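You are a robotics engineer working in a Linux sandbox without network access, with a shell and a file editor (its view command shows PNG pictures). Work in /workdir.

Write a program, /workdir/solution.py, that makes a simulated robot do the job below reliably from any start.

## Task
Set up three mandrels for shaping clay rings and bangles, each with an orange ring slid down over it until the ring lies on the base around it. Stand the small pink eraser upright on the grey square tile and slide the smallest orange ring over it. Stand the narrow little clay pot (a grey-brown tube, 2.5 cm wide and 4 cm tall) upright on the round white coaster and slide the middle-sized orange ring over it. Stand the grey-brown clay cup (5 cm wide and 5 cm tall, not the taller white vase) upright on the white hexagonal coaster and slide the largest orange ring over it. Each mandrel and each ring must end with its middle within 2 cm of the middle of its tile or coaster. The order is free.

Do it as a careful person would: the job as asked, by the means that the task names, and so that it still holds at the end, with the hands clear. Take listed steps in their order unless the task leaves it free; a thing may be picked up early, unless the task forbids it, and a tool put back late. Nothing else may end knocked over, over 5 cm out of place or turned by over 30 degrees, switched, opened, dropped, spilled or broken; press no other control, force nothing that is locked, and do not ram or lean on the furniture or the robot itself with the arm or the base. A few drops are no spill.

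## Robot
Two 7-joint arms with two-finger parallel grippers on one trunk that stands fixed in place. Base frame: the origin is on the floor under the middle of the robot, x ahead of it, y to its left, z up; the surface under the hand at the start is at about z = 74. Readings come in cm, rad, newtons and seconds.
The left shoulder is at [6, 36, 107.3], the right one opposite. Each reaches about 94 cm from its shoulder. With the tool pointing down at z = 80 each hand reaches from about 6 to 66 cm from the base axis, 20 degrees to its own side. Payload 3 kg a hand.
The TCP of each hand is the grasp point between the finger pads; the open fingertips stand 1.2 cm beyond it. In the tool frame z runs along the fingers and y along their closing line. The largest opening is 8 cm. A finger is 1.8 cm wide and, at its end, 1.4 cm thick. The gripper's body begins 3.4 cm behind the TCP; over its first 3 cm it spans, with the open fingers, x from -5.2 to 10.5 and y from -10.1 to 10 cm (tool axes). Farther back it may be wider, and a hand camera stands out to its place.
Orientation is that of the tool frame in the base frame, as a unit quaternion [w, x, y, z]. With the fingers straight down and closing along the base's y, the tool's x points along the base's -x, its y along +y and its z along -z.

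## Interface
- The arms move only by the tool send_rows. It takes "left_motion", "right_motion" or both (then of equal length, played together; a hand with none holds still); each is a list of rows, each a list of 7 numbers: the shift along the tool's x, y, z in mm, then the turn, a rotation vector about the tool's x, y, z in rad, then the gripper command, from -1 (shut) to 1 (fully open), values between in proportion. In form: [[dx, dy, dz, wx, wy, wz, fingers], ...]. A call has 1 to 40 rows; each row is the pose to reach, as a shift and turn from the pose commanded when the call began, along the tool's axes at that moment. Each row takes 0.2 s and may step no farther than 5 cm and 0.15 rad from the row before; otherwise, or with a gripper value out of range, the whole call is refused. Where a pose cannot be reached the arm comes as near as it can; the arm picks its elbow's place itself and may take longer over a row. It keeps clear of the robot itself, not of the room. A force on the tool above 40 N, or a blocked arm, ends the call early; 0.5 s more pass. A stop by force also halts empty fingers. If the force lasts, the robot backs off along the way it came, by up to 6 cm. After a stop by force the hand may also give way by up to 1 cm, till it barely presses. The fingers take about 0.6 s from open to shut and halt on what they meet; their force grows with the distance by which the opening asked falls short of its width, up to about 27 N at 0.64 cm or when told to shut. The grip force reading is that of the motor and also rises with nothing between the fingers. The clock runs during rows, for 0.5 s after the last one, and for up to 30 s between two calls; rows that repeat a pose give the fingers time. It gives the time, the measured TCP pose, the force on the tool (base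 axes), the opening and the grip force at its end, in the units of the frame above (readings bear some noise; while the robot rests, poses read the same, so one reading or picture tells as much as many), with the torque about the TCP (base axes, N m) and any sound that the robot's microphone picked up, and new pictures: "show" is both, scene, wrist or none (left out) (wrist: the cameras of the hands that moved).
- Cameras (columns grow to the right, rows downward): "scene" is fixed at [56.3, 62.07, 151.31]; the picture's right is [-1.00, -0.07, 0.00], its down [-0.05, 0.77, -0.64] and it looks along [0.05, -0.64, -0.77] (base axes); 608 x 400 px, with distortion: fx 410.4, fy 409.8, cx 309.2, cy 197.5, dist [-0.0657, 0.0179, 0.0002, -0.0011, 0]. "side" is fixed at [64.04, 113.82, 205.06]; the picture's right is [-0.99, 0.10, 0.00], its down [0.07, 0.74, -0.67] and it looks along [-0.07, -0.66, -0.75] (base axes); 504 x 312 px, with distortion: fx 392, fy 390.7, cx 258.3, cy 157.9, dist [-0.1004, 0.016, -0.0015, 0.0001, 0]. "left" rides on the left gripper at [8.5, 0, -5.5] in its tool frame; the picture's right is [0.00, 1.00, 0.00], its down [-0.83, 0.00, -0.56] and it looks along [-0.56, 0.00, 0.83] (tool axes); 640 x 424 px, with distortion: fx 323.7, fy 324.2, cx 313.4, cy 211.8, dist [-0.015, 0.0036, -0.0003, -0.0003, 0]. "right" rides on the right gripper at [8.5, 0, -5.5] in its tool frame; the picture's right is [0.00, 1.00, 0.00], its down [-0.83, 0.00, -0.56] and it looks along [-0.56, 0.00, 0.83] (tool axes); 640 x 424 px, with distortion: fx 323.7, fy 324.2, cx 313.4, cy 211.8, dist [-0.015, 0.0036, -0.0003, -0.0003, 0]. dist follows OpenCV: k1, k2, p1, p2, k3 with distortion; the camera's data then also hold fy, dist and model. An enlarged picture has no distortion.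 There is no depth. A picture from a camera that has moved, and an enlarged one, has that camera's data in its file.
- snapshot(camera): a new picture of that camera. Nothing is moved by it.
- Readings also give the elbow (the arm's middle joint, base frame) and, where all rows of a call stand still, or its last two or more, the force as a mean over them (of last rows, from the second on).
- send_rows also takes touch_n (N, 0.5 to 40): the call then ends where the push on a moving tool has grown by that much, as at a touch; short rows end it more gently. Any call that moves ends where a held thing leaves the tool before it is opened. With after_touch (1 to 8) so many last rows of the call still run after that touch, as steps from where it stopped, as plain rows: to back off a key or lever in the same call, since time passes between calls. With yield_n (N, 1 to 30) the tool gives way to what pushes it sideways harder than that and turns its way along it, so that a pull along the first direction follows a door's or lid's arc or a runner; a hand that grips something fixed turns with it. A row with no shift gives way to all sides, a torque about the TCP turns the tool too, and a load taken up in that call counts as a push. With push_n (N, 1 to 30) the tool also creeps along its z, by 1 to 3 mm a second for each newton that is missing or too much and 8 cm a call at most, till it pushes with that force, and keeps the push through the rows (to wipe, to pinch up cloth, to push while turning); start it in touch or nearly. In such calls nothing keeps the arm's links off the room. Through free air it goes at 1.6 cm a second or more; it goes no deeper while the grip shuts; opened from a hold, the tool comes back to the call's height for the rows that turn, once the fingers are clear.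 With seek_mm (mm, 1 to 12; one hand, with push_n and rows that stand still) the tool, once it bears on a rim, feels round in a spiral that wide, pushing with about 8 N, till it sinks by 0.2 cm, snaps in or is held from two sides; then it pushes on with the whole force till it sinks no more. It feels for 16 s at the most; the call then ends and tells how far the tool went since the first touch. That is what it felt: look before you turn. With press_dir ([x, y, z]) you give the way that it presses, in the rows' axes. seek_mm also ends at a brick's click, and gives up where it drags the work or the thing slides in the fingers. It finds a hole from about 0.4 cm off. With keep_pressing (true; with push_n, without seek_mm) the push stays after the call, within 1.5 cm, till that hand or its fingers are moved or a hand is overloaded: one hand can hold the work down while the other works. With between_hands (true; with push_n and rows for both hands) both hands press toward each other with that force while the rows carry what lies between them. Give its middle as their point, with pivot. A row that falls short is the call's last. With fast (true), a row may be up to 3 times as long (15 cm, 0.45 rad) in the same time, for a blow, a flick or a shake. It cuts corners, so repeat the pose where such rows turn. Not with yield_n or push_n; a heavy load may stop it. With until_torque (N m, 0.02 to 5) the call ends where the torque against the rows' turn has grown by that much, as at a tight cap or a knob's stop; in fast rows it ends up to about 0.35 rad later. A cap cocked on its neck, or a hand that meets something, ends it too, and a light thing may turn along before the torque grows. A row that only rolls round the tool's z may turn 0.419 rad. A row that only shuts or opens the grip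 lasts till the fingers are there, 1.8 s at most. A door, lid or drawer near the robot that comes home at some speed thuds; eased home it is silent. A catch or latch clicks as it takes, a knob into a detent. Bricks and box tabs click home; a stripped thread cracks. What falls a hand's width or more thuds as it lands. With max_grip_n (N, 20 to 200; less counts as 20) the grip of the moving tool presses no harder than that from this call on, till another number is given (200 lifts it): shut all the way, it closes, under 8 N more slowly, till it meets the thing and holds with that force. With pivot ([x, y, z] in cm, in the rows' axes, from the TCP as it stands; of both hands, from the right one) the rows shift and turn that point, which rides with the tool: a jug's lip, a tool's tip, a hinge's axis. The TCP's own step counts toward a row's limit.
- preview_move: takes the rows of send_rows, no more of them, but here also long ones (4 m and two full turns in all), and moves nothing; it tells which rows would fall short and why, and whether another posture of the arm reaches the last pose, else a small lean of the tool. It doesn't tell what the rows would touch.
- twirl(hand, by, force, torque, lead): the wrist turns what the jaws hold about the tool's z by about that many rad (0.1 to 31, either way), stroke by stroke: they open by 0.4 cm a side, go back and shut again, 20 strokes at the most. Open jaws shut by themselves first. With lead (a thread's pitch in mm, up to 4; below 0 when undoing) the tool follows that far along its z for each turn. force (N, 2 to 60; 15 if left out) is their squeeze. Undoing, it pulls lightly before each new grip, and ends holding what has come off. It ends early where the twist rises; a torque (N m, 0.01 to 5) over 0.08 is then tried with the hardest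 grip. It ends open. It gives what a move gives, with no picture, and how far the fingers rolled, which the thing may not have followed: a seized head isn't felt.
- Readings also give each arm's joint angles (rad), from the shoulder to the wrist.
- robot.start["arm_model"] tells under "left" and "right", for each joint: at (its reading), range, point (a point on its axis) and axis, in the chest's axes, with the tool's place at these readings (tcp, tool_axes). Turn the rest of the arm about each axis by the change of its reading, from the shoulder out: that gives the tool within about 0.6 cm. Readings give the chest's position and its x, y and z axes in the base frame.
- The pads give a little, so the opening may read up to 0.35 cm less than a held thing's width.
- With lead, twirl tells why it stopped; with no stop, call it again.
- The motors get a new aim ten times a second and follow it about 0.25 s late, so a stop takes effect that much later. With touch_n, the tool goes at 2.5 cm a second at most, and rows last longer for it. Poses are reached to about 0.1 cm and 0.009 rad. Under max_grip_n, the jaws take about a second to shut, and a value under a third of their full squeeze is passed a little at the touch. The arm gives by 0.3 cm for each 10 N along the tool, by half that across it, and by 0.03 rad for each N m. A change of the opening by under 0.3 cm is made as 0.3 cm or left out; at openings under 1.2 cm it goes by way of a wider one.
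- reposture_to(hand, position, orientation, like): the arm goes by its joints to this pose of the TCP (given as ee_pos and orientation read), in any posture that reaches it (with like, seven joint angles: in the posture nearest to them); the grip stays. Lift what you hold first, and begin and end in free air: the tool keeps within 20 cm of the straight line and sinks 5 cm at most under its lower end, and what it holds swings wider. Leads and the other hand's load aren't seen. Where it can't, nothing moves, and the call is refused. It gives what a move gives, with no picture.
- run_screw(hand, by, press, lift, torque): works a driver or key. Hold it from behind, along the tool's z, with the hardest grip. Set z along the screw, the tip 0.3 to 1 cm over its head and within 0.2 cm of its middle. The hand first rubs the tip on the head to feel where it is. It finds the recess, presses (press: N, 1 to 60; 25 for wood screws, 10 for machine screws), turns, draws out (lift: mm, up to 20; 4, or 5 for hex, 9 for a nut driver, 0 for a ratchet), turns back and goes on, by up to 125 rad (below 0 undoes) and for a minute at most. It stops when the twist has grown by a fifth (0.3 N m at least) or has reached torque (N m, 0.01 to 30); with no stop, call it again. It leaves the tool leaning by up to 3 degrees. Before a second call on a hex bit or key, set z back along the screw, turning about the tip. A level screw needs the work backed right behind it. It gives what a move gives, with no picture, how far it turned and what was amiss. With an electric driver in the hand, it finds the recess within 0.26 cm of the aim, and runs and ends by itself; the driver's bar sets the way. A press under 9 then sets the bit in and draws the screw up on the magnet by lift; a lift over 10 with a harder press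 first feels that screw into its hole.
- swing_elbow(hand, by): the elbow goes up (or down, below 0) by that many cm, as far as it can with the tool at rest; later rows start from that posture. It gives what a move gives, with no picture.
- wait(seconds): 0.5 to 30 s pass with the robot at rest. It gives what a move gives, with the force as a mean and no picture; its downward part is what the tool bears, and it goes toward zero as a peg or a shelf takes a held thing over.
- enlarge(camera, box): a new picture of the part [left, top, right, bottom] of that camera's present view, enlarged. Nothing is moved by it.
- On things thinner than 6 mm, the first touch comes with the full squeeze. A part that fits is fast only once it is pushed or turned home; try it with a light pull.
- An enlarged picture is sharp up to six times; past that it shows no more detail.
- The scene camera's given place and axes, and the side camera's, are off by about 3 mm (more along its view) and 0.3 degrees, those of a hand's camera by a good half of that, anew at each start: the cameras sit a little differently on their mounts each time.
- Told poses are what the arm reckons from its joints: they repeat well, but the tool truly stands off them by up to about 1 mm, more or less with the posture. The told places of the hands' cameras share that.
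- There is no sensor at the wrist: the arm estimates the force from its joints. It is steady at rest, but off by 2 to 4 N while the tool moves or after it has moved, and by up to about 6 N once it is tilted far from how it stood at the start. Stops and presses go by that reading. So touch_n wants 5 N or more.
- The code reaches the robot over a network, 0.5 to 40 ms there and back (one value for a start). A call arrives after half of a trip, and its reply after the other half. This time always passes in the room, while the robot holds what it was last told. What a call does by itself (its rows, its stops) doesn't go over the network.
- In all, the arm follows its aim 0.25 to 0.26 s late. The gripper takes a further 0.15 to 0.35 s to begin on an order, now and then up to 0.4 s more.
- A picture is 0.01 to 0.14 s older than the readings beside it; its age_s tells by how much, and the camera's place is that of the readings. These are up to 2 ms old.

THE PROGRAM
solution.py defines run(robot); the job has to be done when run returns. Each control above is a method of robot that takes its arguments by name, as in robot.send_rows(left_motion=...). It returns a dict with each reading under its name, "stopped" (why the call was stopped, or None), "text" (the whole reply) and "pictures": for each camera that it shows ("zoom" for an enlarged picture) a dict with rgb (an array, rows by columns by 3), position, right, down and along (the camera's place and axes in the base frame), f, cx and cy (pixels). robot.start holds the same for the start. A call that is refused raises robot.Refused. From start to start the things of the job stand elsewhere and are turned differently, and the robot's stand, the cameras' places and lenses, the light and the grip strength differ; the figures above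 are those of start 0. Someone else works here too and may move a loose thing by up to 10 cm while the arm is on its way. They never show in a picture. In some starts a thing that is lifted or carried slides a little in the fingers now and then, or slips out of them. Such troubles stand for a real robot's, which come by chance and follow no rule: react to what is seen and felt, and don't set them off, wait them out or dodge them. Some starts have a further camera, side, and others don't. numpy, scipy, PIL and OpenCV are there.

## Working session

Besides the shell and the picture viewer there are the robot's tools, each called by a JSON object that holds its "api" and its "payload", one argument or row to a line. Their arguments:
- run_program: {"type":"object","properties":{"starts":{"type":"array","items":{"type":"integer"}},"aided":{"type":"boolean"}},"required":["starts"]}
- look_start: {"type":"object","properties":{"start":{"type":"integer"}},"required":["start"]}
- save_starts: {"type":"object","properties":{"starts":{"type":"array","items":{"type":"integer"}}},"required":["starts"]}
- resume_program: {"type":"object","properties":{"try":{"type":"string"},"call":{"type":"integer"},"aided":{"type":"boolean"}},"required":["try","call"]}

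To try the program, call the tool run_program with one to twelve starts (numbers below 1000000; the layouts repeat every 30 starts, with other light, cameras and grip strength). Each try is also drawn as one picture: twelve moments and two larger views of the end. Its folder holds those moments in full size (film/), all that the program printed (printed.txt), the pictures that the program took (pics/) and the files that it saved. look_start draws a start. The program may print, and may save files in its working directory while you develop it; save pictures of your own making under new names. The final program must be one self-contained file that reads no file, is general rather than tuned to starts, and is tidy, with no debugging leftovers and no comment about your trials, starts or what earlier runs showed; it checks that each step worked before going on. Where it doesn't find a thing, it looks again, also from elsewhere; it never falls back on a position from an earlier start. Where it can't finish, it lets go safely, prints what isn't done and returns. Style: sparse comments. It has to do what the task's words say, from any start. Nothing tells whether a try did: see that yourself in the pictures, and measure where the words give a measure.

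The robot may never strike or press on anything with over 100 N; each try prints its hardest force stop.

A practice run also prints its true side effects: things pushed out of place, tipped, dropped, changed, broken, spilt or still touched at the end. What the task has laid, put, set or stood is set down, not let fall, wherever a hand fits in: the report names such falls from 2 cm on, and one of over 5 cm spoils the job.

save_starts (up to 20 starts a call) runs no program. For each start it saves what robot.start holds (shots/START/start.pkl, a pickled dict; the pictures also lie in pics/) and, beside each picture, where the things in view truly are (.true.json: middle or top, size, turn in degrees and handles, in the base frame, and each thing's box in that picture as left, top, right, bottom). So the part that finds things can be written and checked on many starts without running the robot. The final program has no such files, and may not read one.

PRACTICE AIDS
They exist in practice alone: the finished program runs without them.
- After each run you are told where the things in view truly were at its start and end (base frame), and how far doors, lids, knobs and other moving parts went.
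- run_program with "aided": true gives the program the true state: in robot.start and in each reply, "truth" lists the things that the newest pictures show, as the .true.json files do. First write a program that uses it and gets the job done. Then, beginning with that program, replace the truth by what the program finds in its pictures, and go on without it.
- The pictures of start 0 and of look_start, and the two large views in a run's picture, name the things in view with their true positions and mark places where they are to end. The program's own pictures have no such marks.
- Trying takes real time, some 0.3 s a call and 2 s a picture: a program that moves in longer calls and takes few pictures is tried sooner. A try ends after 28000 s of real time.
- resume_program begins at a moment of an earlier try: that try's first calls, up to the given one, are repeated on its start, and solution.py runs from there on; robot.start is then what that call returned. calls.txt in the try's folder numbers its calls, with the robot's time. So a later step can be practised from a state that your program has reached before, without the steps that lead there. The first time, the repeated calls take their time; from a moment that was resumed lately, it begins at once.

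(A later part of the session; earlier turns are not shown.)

```bash
cd /workdir && ls -la . dev dev/src && cat solution.py && cat dev/src/a_head.py dev/src/b_view.py
```

```text
.:
total 32
drwxr-xr-x  7 agent agent 4096 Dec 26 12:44 .
drwxr-xr-x 22 root  root  4096 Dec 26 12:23 ..
drwxr-xr-x  5 agent agent 4096 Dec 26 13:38 dev
drwxr-xr-x  2 agent agent 4096 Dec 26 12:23 pics
drwxr-xr-x 29 agent agent 4096 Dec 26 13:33 runs
drwxr-xr-x 42 agent agent 4096 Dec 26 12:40 shots
-rw-r--r--  1 agent agent  109 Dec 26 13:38 solution.py
drwxr-xr-x  3 agent agent 4096 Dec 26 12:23 start0

dev:
total 119948
drwxr-xr-x 5 agent agent    4096 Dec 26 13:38 .
drwxr-xr-x 7 agent agent    4096 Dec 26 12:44 ..
-rw-r--r-- 1 agent agent 9770220 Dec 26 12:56 D0.pkl
-rw-r--r-- 1 agent agent 9770220 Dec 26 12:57 D12.pkl
-rw-r--r-- 1 agent agent 9770220 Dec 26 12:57 D13.pkl
-rw-r--r-- 1 agent agent 9770220 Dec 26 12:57 D16.pkl
-rw-r--r-- 1 agent agent 9770220 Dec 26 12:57 D25.pkl
-rw-r--r-- 1 agent agent 9770220 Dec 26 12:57 D26.pkl
-rw-r--r-- 1 agent agent 9770220 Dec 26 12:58 D29.pkl
-rw-r--r-- 1 agent agent 9770220 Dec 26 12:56 D4.pkl
-rw-r--r-- 1 agent agent 9770220 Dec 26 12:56 D5.pkl
-rw-r--r-- 1 agent agent 9770220 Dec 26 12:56 D7.pkl
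-rw-r--r-- 1 agent agent 9770220 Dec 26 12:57 D8.pkl
-rw-r--r-- 1 agent agent 9770220 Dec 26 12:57 D9.pkl
drwxr-xr-x 2 agent agent    4096 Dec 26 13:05 __pycache__
-rw-r--r-- 1 agent agent    2190 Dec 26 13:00 base.py
-rw-r--r-- 1 agent agent     150 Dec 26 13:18 build.py
drwxr-xr-x 2 agent agent    4096 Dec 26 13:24 cache
-rw-r--r-- 1 agent agent   41458 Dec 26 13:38 core.py
-rw-r--r-- 1 agent agent    1341 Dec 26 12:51 edge.py
-rw-r--r-- 1 agent agent    5648 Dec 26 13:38 harness.py
-rw-r--r-- 1 agent agent    1408 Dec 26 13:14 ik_test.py
-rw-r--r-- 1 agent agent 2052177 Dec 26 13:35 m1.png
-rw-r--r-- 1 agent agent   27563 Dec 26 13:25 m2.png
-rw-r--r-- 1 agent agent 3251082 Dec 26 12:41 m3.png
-rw-r--r-- 1 agent agent     441 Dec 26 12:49 ml.py
-rw-r--r-- 1 agent agent     436 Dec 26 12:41 mont.py
-rw-r--r-- 1 agent agent    1575 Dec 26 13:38 off.py
-rw-r--r-- 1 agent agent    2200 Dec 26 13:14 probe_grip.py
-rw-r--r-- 1 agent agent     489 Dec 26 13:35 probe_hand.py
-rw-r--r-- 1 agent agent    3318 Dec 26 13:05 probe_survey.py
drwxr-xr-x 2 agent agent    4096 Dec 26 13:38 src
-rw-r--r-- 1 agent agent    4097 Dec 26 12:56 st1.py
-rw-r--r-- 1 agent agent    2298 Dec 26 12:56 st2.py
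-rw-r--r-- 1 agent agent     794 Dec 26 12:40 summ.py
-rw-r--r-- 1 agent agent   36190 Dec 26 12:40 summ.txt
-rw-r--r-- 1 agent agent     736 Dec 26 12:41 summ2.py
-rw-r--r-- 1 agent agent     486 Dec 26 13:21 t2.py
-rw-r--r-- 1 agent agent     263 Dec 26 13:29 t3.py
-rw-r--r-- 1 agent agent     499 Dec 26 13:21 t_depth.py
-rw-r--r-- 1 agent agent    1190 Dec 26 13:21 t_fing.py
-rw-r--r-- 1 agent agent    1291 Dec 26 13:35 t_hand.py
-rw-r--r-- 1 agent agent    2106 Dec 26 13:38 t_plan.py
-rw-r--r-- 1 agent agent     880 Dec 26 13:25 t_room.py
-rw-r--r-- 1 agent agent    2532 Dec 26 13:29 t_true.py
-rw-r--r-- 1 agent agent     852 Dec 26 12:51 truth.py
-rw-r--r-- 1 agent agent     915 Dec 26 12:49 vis.py

dev/src:
total 60
drwxr-xr-x 2 agent agent  4096 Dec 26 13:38 .
drwxr-xr-x 5 agent agent  4096 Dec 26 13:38 ..
-rw-r--r-- 1 agent agent  4496 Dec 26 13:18 a_head.py
-rw-r--r-- 1 agent agent  7074 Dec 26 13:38 b_view.py
-rw-r--r-- 1 agent agent  4580 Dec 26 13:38 c_room.py
-rw-r--r-- 1 agent agent  7419 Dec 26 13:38 d_arm.py
-rw-r--r-- 1 agent agent 10253 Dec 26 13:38 e_plan.py
-rw-r--r-- 1 agent agent  7636 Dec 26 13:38 f_job.py
import sys; sys.path.insert(0,'/workdir/dev')
import harness
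def run(robot): harness.go(robot,harness.aided)
"""Stand three mandrels on their bases and slide an orange ring down over each.

Lengths are in cm. A pose is [x, y, z, yaw, tilt] in the base frame, angles in degrees: the jaws
close along a level line, and a positive tilt raises the side that carries the hand camera.
"""
import itertools
from dataclasses import dataclass, field, replace

import cv2
import numpy as np
from scipy import ndimage, optimize
from scipy.spatial.transform import Rotation

TABLE = 74.0
BENCH_DEPTH = 44.0
WALL_GAP = 5.0
UP = np.array([0.0, 0.0, 1.0])
PAD = np.array([0.0, 0.0, 0.35])
HANDS = ('left', 'right')
SIDE = {'left': 1, 'right': -1}


@dataclass(frozen=True)
class Kind:
    label: str
    radius: float
    height: float
    bore: float = 0.0
    grip_depth: float = 0.0
    corners: int = 0


KINDS = {
    'eraser': Kind('pink eraser', 0.85, 2.4, grip_depth=0.85),
    'pot': Kind('clay pot', 1.25, 4.0, bore=0.9, grip_depth=1.1),
    'cup': Kind('clay cup', 2.5, 5.1, bore=2.05, grip_depth=1.3),
    'small': Kind('smallest ring', 1.7, 2.0, bore=1.42, grip_depth=0.5),
    'middle': Kind('middle-sized ring', 2.4, 2.0, bore=2.15, grip_depth=0.5),
    'large': Kind('largest ring', 3.2, 2.0, bore=2.95, grip_depth=0.25),
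    'tile': Kind('square tile', 4.85, 0.7, corners=4),
    'round': Kind('round coaster', 3.8, 0.7),
    'hex': Kind('hexagonal coaster', 3.85, 0.7, corners=6),
}
SETS = (('tile', 'eraser', 'small'), ('round', 'pot', 'middle'), ('hex', 'cup', 'large'))
BASES, MANDRELS, RINGS = zip(*SETS)


class Trouble(Exception):
    """A step went wrong in a way that looking and planning again may mend."""


@dataclass
class Thing:
    name: str
    centre: np.ndarray
    axis: np.ndarray = field(default_factory=UP.copy)
    turn: float = 0.0

    @property
    def kind(self):
        return KINDS[self.name]

    @property
    def upright(self):
        return self.axis[2] > 0.97

    @property
    def rise(self):
        """Height of the middle over the lowest point."""
        steep = min(abs(self.axis[2]), 1.0)
        return steep * self.kind.height / 2 + np.sqrt(1 - steep ** 2) * self.kind.radius

    @property
    def top(self):
        return self.centre[2] + self.rise

    @property
    def foot(self):
        return self.centre[2] - self.rise

    def apart(self, other):
        return np.linalg.norm(self.centre[:2] - other.centre[:2])

    def distance(self, points):
        offset = points - self.centre
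        along = offset @ self.axis
        across = np.sqrt(np.maximum((offset ** 2).sum(-1) - along ** 2, 0))
        out, over = across - self.kind.radius, abs(along) - self.kind.height / 2
        return np.hypot(np.maximum(out, 0), np.maximum(over, 0)) + np.minimum(np.maximum(out, over), 0)

    def circle(self, radius, level, count):
        """Points round the axis at a level over the foot, and the unit vectors out to them."""
        first = unit(np.cross([0, 1, 0] if abs(self.axis[2]) > 0.5 else UP, self.axis))
        angle = self.turn + np.arange(count)[:, None] * 2 * np.pi / count
        out = np.cos(angle) * first + np.sin(angle) * np.cross(self.axis, first)
        return self.centre + self.axis * (level - self.kind.height / 2) + radius * out, out

    def carried(self, origin, axes):
        return replace(self, centre=origin + axes @ self.centre, axis=axes @ self.axis)

    def relative(self, origin, axes):
        return replace(self, centre=(self.centre - origin) @ axes, axis=self.axis @ axes)


def standing(name, spot, floor=TABLE, turn=0.0):
    return Thing(name, np.array([spot[0], spot[1], floor + KINDS[name].height / 2]), turn=turn)


def unit(vector):
    return vector / (np.linalg.norm(vector, axis=-1, keepdims=True) + 1e-9)


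def camera_side(yaw):
    yaw = np.radians(yaw)
    return np.stack([-np.cos(yaw), -np.sin(yaw), np.zeros_like(yaw)], -1)


def tool_axes(poses):
    side, tilt = camera_side(poses[..., 3]), np.radians(poses[..., 4:])
    x, z = side * np.cos(tilt) + UP * np.sin(tilt), side * np.sin(tilt) - UP * np.cos(tilt)
    return np.stack([x, np.cross(z, x), z], -1)


def to_base(poses, points):
    return poses[..., None, :3] + points @ np.swapaxes(tool_axes(poses), -1, -2)


def shifted(poses, shift):
    poses = poses + np.zeros(np.shape(shift)[:-1] + (5,))
    poses[..., :3] += shift
    return poses


def between(first, last, count):
    return np.linspace(*np.broadcast_arrays(first, last), count, axis=-2)


def grid(*axes):
    return np.array(list(itertools.product(*axes)), float)


class View:
    """An undistorted picture, its camera, and a mask that leaves out the fingers."""

    def __init__(self, picture, eye):
        self.lens = np.array([[picture['f'], 0, picture['cx']],
                              [0, picture.get('fy', picture['f']), picture['cy']], [0, 0, 1]])
        self.rgb = cv2.undistort(picture['rgb'], self.lens, np.array(picture.get('dist', [0.0] * 5)))
        self.eye = eye
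        self.matrix = self.lens @ np.array([picture['right'], picture['down'], picture['along']])
        self.free = np.pad(np.ones(np.subtract(self.rgb.shape[:2], 6), np.uint8), 3)
        self.log = np.log(self.rgb.astype(np.float32) + 10)

    def project(self, points):
        image = (points - self.eye) @ self.matrix.T
        return image[..., :2] / np.maximum(image[..., 2:], 1e-3)

    def plane(self, z):
        """Homography from (x, y) at this height to the picture."""
        return np.column_stack([self.matrix[:, :2], self.matrix @ (z * UP - self.eye)])

    def hide(self, points):
        cv2.fillConvexPoly(self.free, cv2.convexHull(self.project(points).astype(np.int32)), 0)

    def hide_fingers(self, origin, axes, width):
        sections = ((1.4, -0.15, 1.6), (-0.7, -0.15, 1.7), (-2.3, 0.7, 2.9), (-3.6, 0.7, 2.9))
        for side, pair in itertools.product((-1, 1), zip(sections, sections[1:])):
            corners = [[x, side * (width / 2 + y), z] for z, *span in pair for y in span for x in (-1.15, 1.15)]
            self.hide(origin + np.array(corners) @ axes.T)
        return self

    def from_above(self, image, z, corner, shape, cell):
        """An image of this view laid out on a level plane, rows along x and columns along y."""
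        cells = np.array([[0, cell, corner[0]], [cell, 0, corner[1]], [0, 0, 1]])
        return cv2.warpPerspective(image, self.plane(z) @ cells, (int(shape[1]), int(shape[0])),
                                   flags=cv2.INTER_LINEAR | cv2.WARP_INVERSE_MAP)


def far_edge(views):
    """The x where the warm wood of the bench gives way to the grey wall."""
    corner, shape, cell = (45.0, -40.0), (325, 450), 0.2
    steps, seen = 0.0, 75.0
    for view in views:
        warmth = view.from_above(view.log[..., 0] - view.log[..., 2], TABLE, corner, shape, cell)
        warmth = ndimage.gaussian_filter(warmth, (0.8, 7))
        free = ndimage.binary_erosion(view.from_above(view.free, TABLE, corner, shape, cell), iterations=5)[2:-2]
        steps = steps + (np.clip(warmth[:-4] - warmth[4:], -0.06, 0.06) * free).sum(1)
        seen = seen + free.sum(1)
    return corner[0] + (np.argmax(steps / seen) + 3.5) * cell


class Stereo:
    """Heights of the surfaces in overlapping views, by a sweep of level planes at half size."""
    HALF = np.array([[0.5, 0, -0.25], [0, 0.5, -0.25], [0, 0, 1]])

    def __init__(self, views):
        self.views = views
        self.textures = [self.texture(view) for view in views]
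        self.heights = [self.sweep(index) for index in range(len(views))]

    @staticmethod
    def texture(view):
        image = cv2.GaussianBlur(cv2.resize(view.log, None, fx=0.5, fy=0.5, interpolation=cv2.INTER_AREA), (0, 0), 0.6)
        free = cv2.erode(view.free, np.ones((3, 3)))[::2, ::2].astype(np.float32)

        def around(values):
            return cv2.GaussianBlur(values * free, (0, 0), 2.5) / (cv2.GaussianBlur(free, (0, 0), 2.5) + 1e-3)

        detail = image.mean(-1) - around(image.mean(-1))
        warmth = image[..., 0] - image[..., 2]
        return np.dstack([detail * free / np.sqrt(around(detail ** 2) + 0.012 ** 2), warmth - np.median(warmth), free])

    def sweep(self, index):
        view, own = self.views[index], self.textures[index]
        over = view.eye[2] - TABLE
        levels = view.eye[2] - 1 / np.linspace(1 / (over + 1), 1 / (over - 20), 90)
        near = np.argsort([np.linalg.norm(other.eye - view.eye) for other in self.views])[1:6]
        costs = []
        for z in levels:
            back = np.linalg.inv(self.HALF @ view.plane(z))
            best = second = np.full(own.shape[:2], 0.75, np.float32)
            for other in near:
                warped = cv2.warpPerspective(self.textures[other], self.HALF @ self.views[other].plane(z) @ back,
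                                             own.shape[1::-1], flags=cv2.INTER_LINEAR | cv2.WARP_INVERSE_MAP)
                error = cv2.absdiff(warped, own)
                cost = np.minimum(error[..., 0], 1.5) * 0.8 + np.minimum(error[..., 1] * 1.5, 0.4)
                cost = cv2.blur(np.where(warped[..., 2] * own[..., 2] > 0.99, cost, np.float32(0.75)), (5, 5))
                best, second = np.minimum(best, cost), np.minimum(second, np.maximum(best, cost))
            costs.append((best + second) / 2)
        costs = np.stack(costs, -1)
        choice = self.smoothed(costs).argmin(-1)
        matched = (np.take_along_axis(costs, choice[..., None], -1)[..., 0] < 0.62) & (own[..., 2] > 0)
        heights = levels[choice]
        bias = np.median(heights[matched & (abs(heights - TABLE) < 0.95)]) - TABLE
        return np.where(matched, heights - bias * ((view.eye[2] - heights) / over) ** 2, np.nan)

    @staticmethod
    def smoothed(costs, step=0.08, jump=1.2):
        """Semi-global matching along the four picture directions."""
        total = np.zeros_like(costs)
        for axis, way in itertools.product((0, 1), (1, -1)):
            run = np.zeros_like(np.moveaxis(costs, axis, 0)[0])
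            for line, sums in zip(np.moveaxis(costs, axis, 0)[::way], np.moveaxis(total, axis, 0)[::way]):
                run -= run.min(-1, keepdims=True)
                best = np.minimum(run, jump)
                best[:, 1:] = np.minimum(best[:, 1:], run[:, :-1] + step)
                best[:, :-1] = np.minimum(best[:, :-1], run[:, 1:] + step)
                run = line + best
                sums += run
        return total

    def votes(self, points):
        """How many views see a surface at each point, and how many see through it."""
        agree = through = 0
        for view, heights in zip(self.views, self.heights):
            column, row = np.clip(np.rint(view.project(points) / 2 - 0.25), 0, np.subtract(heights.shape[::-1], 1)).astype(int).T
            above = points[:, 2] - heights[row, column]
            agree, through = agree + (abs(above) < 0.7), through + (above > 1.5)
        return agree, through

    def points(self, front):
        found = []
        for view, heights in zip(self.views, self.heights):
            row, column = np.nonzero(np.isfinite(heights))
            rays = np.column_stack([column * 2 + 0.5, row * 2 + 0.5, np.ones(len(row))]) @ np.linalg.inv(view.matrix).T
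            points = view.eye + rays * ((heights[row, column] - view.eye[2]) / rays[:, 2])[:, None]
            points = points[view.eye[0] + rays[:, 0] * (TABLE - view.eye[2]) / rays[:, 2] > front]
            agree, through = self.votes(points)
            found.append(points[(agree > 2) & (through < 0.7 * agree) | (agree == 2) & (through == 0) & (points[:, 2] > TABLE + 10)])
        return np.vstack(found)
```

```bash
cd /workdir && cat dev/src/c_room.py dev/src/d_arm.py
```

```text
class Carton:
    """The open cardboard box, whose flaps overhang the bench."""
    SIZE = np.array([12.1, 6.8, 12.4])
    FLAP = 6.75
    FLAPS = (((0, 1, 0), 78), ((0, -1, 0), 26), ((-1, 0, 0), 22), ((1, 0, 0), 48))

    def __init__(self, x, y, turn):
        self.origin, self.axes = np.array([x, y, TABLE]), Rotation.from_euler('z', turn).as_matrix()
        self.flaps = []
        for out, angle in self.FLAPS:
            out, across, angle = np.array(out), np.cross(out, UP), np.radians(angle)
            along = out * np.sin(angle) + UP * np.cos(angle)
            middle = out * (self.SIZE - 0.15) + UP * (self.SIZE[2] - 0.3 * abs(out[0])) + along * self.FLAP / 2
            axes = self.axes @ np.column_stack([along, across, np.cross(along, across)])
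            self.flaps.append((self.origin + self.axes @ middle, axes, np.array([self.FLAP / 2, abs(across) @ self.SIZE - 0.15, 0.15])))

    def distance(self, points):
        slabs = [(self.origin, self.axes, self.SIZE)] + self.flaps
        return np.min([np.linalg.norm(np.maximum(abs((points - middle) @ axes) - half, 0), axis=-1) for middle, axes, half in slabs], 0)

    def flap_points(self, count):
        spread = grid(np.linspace(-1, 1, count), np.linspace(-1, 1, count), [0])
        return [middle + spread * half @ axes.T for middle, axes, half in self.flaps]


class Room:
    """Distance fields to the clutter, the wall and the things of the job."""
    CELL = 0.5
    SHAPE = (128, 256, 60)

    def __init__(self, edge, stereo, points, carton, things):
        self.edge = edge
        self.corner = np.array([edge - 56, -64, TABLE])
        self.cells = self.corner + self.CELL * np.moveaxis(np.indices(self.SHAPE, np.float32), 0, -1)
        x, z = points[:, 0] - edge, points[:, 2] - TABLE
        points = points[(x > -BENCH_DEPTH) & (x < np.where(z > 7, WALL_GAP - 2, -1.5))]
        if carton:
            points = points[carton.distance(points) > np.where(points[:, 2] > TABLE + 7, 3.0, 0.5)]
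        count = np.zeros(self.SHAPE, np.float32)
        np.add.at(count, self.index(points), 1)
        density = ndimage.uniform_filter(count, 3)
        # Low clutter is the median height of a column; tall things may overhang what is seen under them.
        above = ndimage.uniform_filter(count[..., 9::-1].cumsum(-1)[..., ::-1], (3, 3, 1))
        low = (above > 0.5 * above[..., :1]) & (above > 3)
        self.flat = low[..., 0] & ~low[..., 1]
        low[..., :2] = low[..., 2:3]
        tall = (count > 0) & (density > 0.5)
        tall[..., :8] = False
        solid = np.maximum.accumulate(tall[..., ::-1], -1)[..., ::-1]
        hidden = solid & ~tall
        agree, through = stereo.votes(self.cells[hidden])
        solid[hidden] = through < 2 + agree
        solid[..., :4] = solid[..., 4:5]
        solid = ndimage.binary_opening(solid, np.ones((2, 2, 2)))
        solid[..., :10] |= low
        solid |= tall
        for thing in things:
            near = self.around(thing, 14)
            solid[near] &= thing.distance(self.cells[near]) > 1.3
        self.clutter = (ndimage.distance_transform_edt(~solid) * self.CELL).astype(np.float32)
        if carton:
            self.clutter = np.minimum(self.clutter, carton.distance(self.cells), dtype=np.float32)
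        self.field = self.clutter

    def index(self, points):
        cells = np.rint((points - self.corner) / self.CELL).astype(np.int32)
        return tuple(np.clip(cells[..., axis], 0, size - 1) for axis, size in enumerate(self.SHAPE))

    def around(self, thing, cells):
        return tuple(slice(max(middle - cells, 0), middle + cells) for middle in self.index(thing.centre))

    def furnish(self, things):
        self.field = self.clutter.copy()
        for thing in things:
            near = self.around(thing, 26)
            lenience = 0.6 if thing.name in BASES else 0.0
            self.field[near] = np.minimum(self.field[near], thing.distance(self.cells[near]) + lenience)

    def gap(self, points):
        cells = np.moveaxis((points - self.corner) / self.CELL, -1, 0)
        gap = ndimage.map_coordinates(self.field, cells, order=1, mode='nearest')
        return np.minimum(gap, self.to_wall(points))

    def to_wall(self, points):
        return self.edge + WALL_GAP - 0.3 - points[..., 0]

    def floor(self, reach):
        """For each column, the height from which up all is at least this far from anything."""
        blocked = self.field < reach
        top = self.SHAPE[2] - blocked[..., ::-1].argmax(-1)
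        return TABLE + np.maximum(blocked.any(-1) * top * self.CELL, reach)


# The left hand as spheres (x, y, z, radius) in the tool frame; the right one is its mirror image.
LEFT_HAND = np.vstack([
    grid((-1.3, 0, 1.3), np.linspace(-9.6, 9.6, 15), [-3.9], [0.5]),
    grid([0], np.linspace(-7.9, 7.9, 11), (-5.6, -7.3, -8.8), [2.2]),
    grid((-1, 1), (-1, 1), [-9.8], [2.2]),
    grid((-4.7, -3.5), (-1, 1), (-4.8, -6.3, -7.8), [0.5]),
    [(x, y, z, 0.5) for x, z in ((9.5, -5.3), (10.2, -6.5), (9, -7.4), (8.1, -6.1)) for y in (-0.8, 0.8)],
    [(x, 0, z, 0.5) for x, z in ((3.6, -9), (5, -8.3), (6.5, -7.5))],
    [(3.9 * np.cos(angle), 3.9 * np.sin(angle), -11.5, 0.5) for angle in np.radians(range(0, 360, 24))],
    grid((-1.3, 1.3), (4.5, 6.6), [-13], [2.2]),
    [(0, y, z, 0.5) for y, z in ((-5, -11.9), (-6.5, -11.9), (-8, -11.9), (-9.5, -11.1), (-9.7, -9.6))],
    grid([0], [0], (-14, -17, -20, -23, -26), [4.4]),
])
HAND_SHAPE = {hand: LEFT_HAND * [1, side, 1, 1] for hand, side in SIDE.items()}
WRIST_RADIUS = 6.0


def fingers(width, load=None):
    outline = ((0.3, 0.9), (1.1, 0.9), (0.3, 0.2), (1.1, 0.2), (1.3, -0.5), (1.8, -1.3), (2.3, -2.1), (2.3, -3.0))
    points = [[x, side * (width / 2 + y), z] for x in (-0.6, 0.6) for side in (-1, 1) for y, z in outline]
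    if load:
        for level in (0.3, load.kind.height - 0.3):
            points.extend(load.circle(load.kind.radius - 0.3, level, 10)[0])
    return np.column_stack([points, np.full(len(points), 0.3)])


def upright_tilt(axis):
    """The hand's tilt at which an axis given in the tool frame points straight up."""
    return np.degrees(np.arctan2(axis[..., 0], -axis[..., 2]))


class Arm:
    """Predicts the joints along hand paths, by the least joint motion as the controller does."""

    def __init__(self, model, origin, axes):
        self.zero, self.limits = np.array(model['at']), np.array(model['range'])
        self.pivots = origin + np.array(model['point']) @ axes
        self.hinges = unit(np.array(model['axis']) @ axes)
        self.tcp = origin + np.array(model['tcp']) @ axes
        self.tool = (np.array(model['tool_axes']) @ axes).T

    def forward(self, joints):
        turn, shift, pivots, hinges = np.tile(np.eye(3), (len(joints), 1, 1)), 0.0, [], []
        for pivot, hinge, angle in zip(self.pivots, self.hinges, (joints - self.zero).T):
            pivots.append(turn @ pivot + shift)
            hinges.append(turn @ hinge)
            turn = turn @ Rotation.from_rotvec(angle[:, None] * hinge).as_matrix()
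            shift = pivots[-1] - turn @ pivot
        return turn @ self.tcp + shift, turn @ self.tool, np.stack(pivots, 1), np.stack(hinges, 1)

    def follow(self, joints, paths):
        """Strain, and the places of wrist and lower forearm, at each pose of each path."""
        joints = np.tile(joints, (len(paths), 1))
        place, axes, pivots, hinges = self.forward(joints)
        strains, wrists = [], []
        for poses in np.swapaxes(paths, 0, 1):
            twist = np.cross(axes, tool_axes(poses), axis=1).sum(2) / 2
            error = np.hstack([(poses[:, :3] - place) / 30, twist])
            motion = np.concatenate([np.cross(hinges, place[:, None] - pivots) / 30, hinges], 2)
            step = motion @ np.linalg.solve(np.swapaxes(motion, 1, 2) @ motion + 1e-3 * np.eye(6), error[..., None])
            joints = joints + np.clip(step[..., 0], -0.5, 0.5)
            place, axes, pivots, hinges = self.forward(joints)
            slack = np.minimum(joints - self.limits[:, 0], self.limits[:, 1] - joints)
            slack[:, 3] = np.minimum(slack[:, 3] + 0.05, (joints[:, 3] - 0.6) / 1.5)
            miss = np.linalg.norm(place - poses[:, :3], axis=1)
            strains.append(20 * np.exp(np.minimum(-slack / 0.1, 4)).sum(1) + 20 * np.maximum(miss - 2, 0))
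            wrists.append(pivots[:, 4:5] + np.array([[0], [0.25]]) * (pivots[:, 3:4] - pivots[:, 4:5]))
        return np.stack(strains, 1), np.stack(wrists, 1)


class Body:
    """The robot's arms, grippers and hand cameras."""

    def __init__(self, robot):
        self.robot, self.state = robot, dict(robot.start)
        chest = np.array(self.state['chest position']), np.array(self.state['chest axes'])
        self.arms = {hand: Arm(self.state['arm_model'][hand], *chest) for hand in HANDS}
        self.yaw = dict.fromkeys(HANDS, 0.0)
        self.asked = dict.fromkeys(HANDS, 8.0)
        self.mount = {hand: (self.state['pictures'][hand]['position'] - self.tool(hand)[0]) @ self.tool(hand)[1] for hand in HANDS}

    def tool(self, hand):
        turn = Rotation.from_quat(np.roll(self.state[hand + '_orientation'], -1))
        return np.array(self.state[hand + '_ee_pos']), turn.as_matrix()

    def pose(self, hand):
        origin, axes = self.tool(hand)
        yaw = np.degrees(np.arctan2(-axes[0, 1], axes[1, 1]))
        return np.array([*origin, self.yaw[hand] + (yaw - self.yaw[hand] + 180) % 360 - 180, upright_tilt(axes[2])])

    def joints(self, hand):
        return np.array(self.state[hand + '_joint angles'])

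    def width(self, hand):
        return self.state[hand + '_width']

    def rows(self, hand, poses):
        origin, axes = self.tool(hand)
        turns = Rotation.from_matrix(axes.T @ tool_axes(poses)).as_rotvec()
        return np.column_stack([(poses[:, :3] - origin) @ axes * 10, turns, np.full(len(poses), self.asked[hand] / 4 - 1)]).tolist()

    def send(self, paths, **guard):
        reply = self.robot.send_rows(**{hand + '_motion': self.rows(hand, poses) for hand, poses in paths.items()}, **guard)
        self.state.update(reply)
        for hand, poses in paths.items():
            self.yaw[hand] = poses[np.linalg.norm(tool_axes(poses) - self.tool(hand)[1], axis=(1, 2)).argmin(), 3]
        return reply['stopped']

    def move(self, paths, speed=3.5, **guard):
        """Follows a list of poses with each hand named, resting at sharp corners. False if it is stopped."""
        paths = {hand: np.vstack([self.pose(hand), path]) for hand, path in paths.items()}
        steps = np.array([np.diff(path, axis=0) for path in paths.values()])
        lengths = np.linalg.norm(steps[..., :3], axis=-1)
        times = np.maximum(lengths / speed, np.linalg.norm(steps[..., 3:], axis=-1) / 7).max(0) + 1e-3
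        bends = (unit(steps[:, 1:, :3]) * unit(steps[:, :-1, :3])).sum(-1)
        rests = np.append(1.5 * ((bends < 0.6) & (lengths[:, :-1] > 0.8)).any(0), 1.0) + 1e-3
        clock = np.append(0, np.column_stack([times, rests]).cumsum())
        ticks = np.linspace(0, clock[-1], int(clock[-1]) + 2)[1:]
        for part in np.array_split(ticks, len(ticks) // 25 + 1):
            rows = {hand: np.column_stack([np.interp(part, clock, np.repeat(values, 2)[1:]) for values in path.T])
                    for hand, path in paths.items()}
            if self.send(rows, **guard):
                return False
            if any(np.linalg.norm(self.pose(hand)[:3] - poses[-1, :3]) > 0.8 for hand, poses in rows.items()):
                raise Trouble('an arm fell short')
        return True

    def grip(self, hand, width):
        self.asked[hand] = width
        self.send({hand: np.tile(self.pose(hand), (3, 1))})

    def view(self, hand, picture):
        origin, axes = self.tool(hand)
        return View(picture, origin + axes @ self.mount[hand]).hide_fingers(origin, axes, self.width(hand))

    def look(self, hand):
        return self.view(hand, self.robot.snapshot(camera=hand)['pictures'][hand])
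```

```bash
cd /workdir && cat dev/src/e_plan.py
```

```text
@dataclass
class Route:
    """The way out from a grasp or a set-down: low, lifted, moved aside, and high enough to look."""
    hand: str
    poses: np.ndarray
    cost: float

    def moved(self, shift):
        return replace(self, poses=shifted(self.poses, shift))


@dataclass
class Goal:
    """Where a thing is to go: round a mandrel, off the middle of a base, or to a spot on the bench."""
    base: str = None
    mandrel: str = None
    spot: np.ndarray = field(default_factory=lambda: np.zeros(2))

    def point(self, things):
        if not self.base:
            return np.append(self.spot, TABLE)
        return np.append(things[self.mandrel or self.base].centre[:2] + self.spot, things[self.base].top)


def opening(thing):
    return min(2 * thing.kind.radius + 1.7, 8.0)


def grip_point(thing):
    if abs(thing.axis[2]) < 0.5:
        return thing.centre + thing.axis * (thing.kind.height / 2 - 1.1)
    return thing.centre + UP * (thing.rise - thing.kind.grip_depth)


def held(name, tilt):
    """An upright thing in the tool frame, as it is gripped at this tilt."""
    thing, axes = standing(name, (0, 0)), tool_axes(np.array([0, 0, 0, 0, tilt], float))
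    return thing.relative(grip_point(thing) - axes @ PAD, axes)


def cheapest(routes):
    return min(routes, key=lambda route: route.cost)


class Planner:
    TILTS = (-34, -30, -24, -17, -9, 0, 12, 24, 34)
    STEEP_TILTS = (-38, -31, -25, 0, 44, 50, 56)

    def __init__(self, room, body, things):
        self.room, self.body, self.things = room, body, things

    def clear_of(self, *left_out):
        self.room.furnish(thing for name, thing in self.things.items() if name not in left_out)

    @staticmethod
    def yaws(hand):
        return -SIDE[hand] * np.arange(-90.0, 225, 10)

    def routes(self, hand, lows, load, lift, look):
        """The safest route for each low pose, with the load given in the tool frame."""
        away = camera_side(lows[:, 3]) * np.where(lows[:, 4:] > 0, -1, 1)
        aside = np.array([0.0, 3, 5.5])[:, None, None]
        shifts = [0 * aside * UP, (0 * aside + lift) * UP, lift * UP + aside * (away + 0.35 * UP), (lift + look) * UP + aside * away]
        low, lifted, moved, high = (shifted(lows, shift) for shift in shifts)
        samples = np.concatenate([between(low, lifted, 2 + int(lift)), between(lifted, moved, 4)[..., 1:, :],
                                  between(moved, shifted(moved, 12 * UP), 7)[..., 1:, :]], -2)
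        costs = 0.2 * aside[..., 0] + 0.6 * (lows[:, 4] / 20) ** 2
        for spheres, weight, scale in ((fingers(opening(load), load), 12, 0.3), (HAND_SHAPE[hand], 20, 0.45)):
            gaps = self.room.gap(to_base(samples, spheres[:, :3])) - spheres[:, 3]
            costs = costs + weight * np.exp(np.minimum(-gaps.min((-1, -2)) / scale, 6)) + (gaps < 0).sum((-1, -2))
        spheres = np.vstack([fingers(opening(load)), HAND_SHAPE[hand]])
        over_table = (to_base(lows, spheres[:, :3])[..., 2] - spheres[:, 3]).min(-1) - TABLE
        costs = costs + 10 * np.exp(np.minimum(-over_table / 0.15, 5))
        best = costs.argmin(0), np.arange(len(lows))
        poses = np.stack([low[best], lifted[best], moved[best], high[best]], 1)
        paths = np.concatenate([between(self.body.pose(hand), poses[:, 3], 24), poses[:, [3, 3, 2, 1, 0, 0]]], 1)
        strain, wrists = self.body.arms[hand].follow(self.body.joints(hand), paths)
        gaps = self.room.gap(wrists[:, -5:]).min((1, 2)) - WRIST_RADIUS
        across = np.maximum(-SIDE[hand] * lows[:, 1] - 8, 0)
        costs = costs[best] + strain[:, -5:].max(1) + 30 * np.exp(-gaps / 0.7) + (across / 8) ** 2
        costs += abs(lows[:, 3] + 40 * SIDE[hand]) / 300
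        return [Route(hand, *pair) for pair in zip(poses, costs)]

    def grasps(self, hand, thing):
        self.clear_of(thing.name)
        yaws, tilts = self.yaws(hand), self.TILTS if thing.upright else self.STEEP_TILTS
        if abs(thing.axis[2]) < 0.5:
            yaws = np.degrees(np.arctan2(thing.axis[1], thing.axis[0])) + np.arange(-360, 361, 180)
            yaws = yaws[abs(yaws + 65 * SIDE[hand]) < 165]
        routes = []
        for tilt in tilts:
            lows = grid([0], [0], [0], yaws, [tilt])
            lows = shifted(lows, grip_point(thing) - tool_axes(lows) @ PAD)
            spheres = fingers(opening(thing))
            lowest = (to_base(lows[0], spheres[:, :3])[:, 2] - spheres[:, 3]).min()
            lows[:, 2] += max(thing.foot + 0.3 - lowest, 0)
            load = thing.relative(lows[0, :3], tool_axes(lows[0]))
            routes.append(cheapest(self.routes(hand, lows, load, 1.0, 6.0)))
        return routes

    def low_poses(self, load, goal, yaws, tilt):
        """Poses that set the load down at the goal, and how far it must fall for the hand to miss the mandrel."""
        lows = grid([0], [0], [0], yaws, [tilt])
        axes = tool_axes(lows)
        lows = shifted(lows, goal.point(self.things) + load.carried(0, axes[0]).rise * UP - axes @ load.centre)
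        fall, spheres = 0.0, to_base(lows[0], LEFT_HAND[:, :3])
        while goal.mandrel and (self.things[goal.mandrel].distance(spheres + fall * UP) - LEFT_HAND[:, 3]).min() < 0.3:
            fall += 0.1
        return shifted(lows, fall * UP), fall

    def set_downs(self, hand, load, goal, tilt):
        self.clear_of(load.name, goal.base, goal.mandrel)
        lows, fall = self.low_poses(load, goal, self.yaws(hand), tilt)
        lift, look = (KINDS[goal.mandrel].height + 0.6 - fall, 3.0) if goal.mandrel else (1.0, 3.5)
        lean = abs(tilt - upright_tilt(load.axis))
        extra = 2 * fall ** 2 + (lean / (3 if goal.mandrel else 6)) ** 2
        return [replace(route, cost=route.cost + extra) for route in self.routes(hand, lows, load, lift, look)]

    def best_set_down(self, hand, load, goal):
        exact = upright_tilt(load.axis)
        tilts = np.unique(np.clip(exact + np.array([-8, -4, 0, 4, 8]), -42, 62))
        return cheapest(route for tilt in tilts for route in self.set_downs(hand, load, goal, tilt))

    def transfer(self, thing, goal):
        """The grasp from which the thing is brought to the goal most safely, and the cost of both ends."""
        best = None, np.inf
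        for hand in HANDS:
            for grasp in sorted(self.grasps(hand, thing), key=lambda route: route.cost):
                if grasp.cost < best[1]:
                    load = thing.relative(grasp.poses[0, :3], tool_axes(grasp.poses[0]))
                    tilt = np.clip(upright_tilt(load.axis), -38, 58)
                    cost = grasp.cost + cheapest(self.set_downs(hand, load, goal, tilt)).cost
                    if cost < best[1]:
                        best = grasp, cost
        return best

    def mandrel_goal(self, base, mandrel, ring):
        """Off the middle of the base where that leaves the hand more room to bring the ring."""
        slack = {'tile': 1.2, 'round': 1.0, 'hex': 0.4}[base]
        goals, costs = [], []
        for spot in np.vstack([[0, 0], slack * camera_side(np.arange(0.0, 360, 45))[:, :2]]):
            goals.append(Goal(base, spot=spot))
            point = goals[-1].point(self.things)
            after = Planner(self.room, self.body, {**self.things, mandrel: standing(mandrel, point, point[2])})
            costs.append(min(cheapest(after.set_downs(hand, held(ring, tilt), Goal(base, mandrel), tilt)).cost
                             for hand in HANDS for tilt in (-30, -17, 0, 24)) + spot @ spot)
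            if costs[0] < 2.5:
                break
        return goals[np.argmin(costs)]

    def free_spot(self, name):
        """A bare, roomy place on the bench that both hands reach."""
        self.clear_of(name)
        spots = self.room.cells[:, :, 2]
        space = np.minimum(self.room.field[:, :, 2], ndimage.distance_transform_edt(self.room.flat) * self.room.CELL + 1.5)
        worth = (np.minimum(space - KINDS[name].radius, 3) + 0.3 * np.minimum(self.room.field[:, :, 16], 14)
                 - np.linalg.norm(spots[..., :2] - [min(self.room.edge - 22, 52), 0], axis=-1) ** 2 / 200)
        return Goal(spot=spots.reshape(-1, 3)[worth.argmax(), :2])

    def way(self, hand, goal, width, load):
        """A path from where the hand is, round or over all that is in the way, and low when it carries."""
        self.clear_of(load and load.name)
        start = self.body.pose(hand)
        turns = grid(self.room.edge - np.array([8, 16, 26, 36]), range(-30, 41, 10), (0, 0.5, 1))
        vias = start + np.append(turns[:, 2], 0.5)[:, None] * (goal - start)
        vias[:-1, :2] = turns[:, :2]
        paths = np.concatenate([between(start, vias, 24), between(vias, goal, 24)[:, 1:]], 1)
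        spheres = np.vstack([fingers(width, load), HAND_SHAPE[hand]])
        wrists = self.body.arms[hand].follow(self.body.joints(hand), paths)[1]
        points = np.concatenate([to_base(paths, spheres[:, :3]), wrists], 2)
        radii = np.append(spheres[:, 3], [WRIST_RADIUS] * 2)
        back = np.maximum(radii + 1 - self.room.to_wall(points), 0).max(-1)
        paths[..., 0] -= back
        points[..., 0] -= back[..., None]
        short = np.full(back.shape, -np.inf)
        for radius in np.unique(radii):
            some = points[:, :, radii == radius]
            floor = np.maximum(self.room.floor(radius + 1.5), TABLE + radius + 2.4)
            short = np.maximum(short, (floor[self.room.index(some)[:2]] - some[..., 2]).max(-1))
        need = paths[..., 2] + (short if load else np.maximum(short + 1.5, 0))
        need[:, [0, -1]] = np.maximum(need[:, [0, -1]], [start[2], goal[2]])
        steps = np.linalg.norm(np.diff(paths, axis=1, prepend=paths[:, :1]) * [1, 1, 0, 0.15, 0.2], axis=-1)
        along = steps.cumsum(1)
        paths[..., 2] = (need[:, None] - 0.8 * np.maximum(abs(along[:, None] - along[..., None]) - 2, 0)).max(-1)
        strain = self.body.arms[hand].follow(self.body.joints(hand), paths)[0]
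        costs = (steps * (1 + (paths[..., 2] - TABLE) * (0.3 if load else 0.02))).sum(1) + 3 * strain.mean(1) + strain.max(1)
        path = paths[(costs + abs(np.diff(paths[..., 2])).sum(1)).argmin()]
        return np.vstack([shifted(start, (path[0, 2] - start[2]) * UP), path, shifted(goal, (path[-1, 2] - goal[2]) * UP), goal])
```

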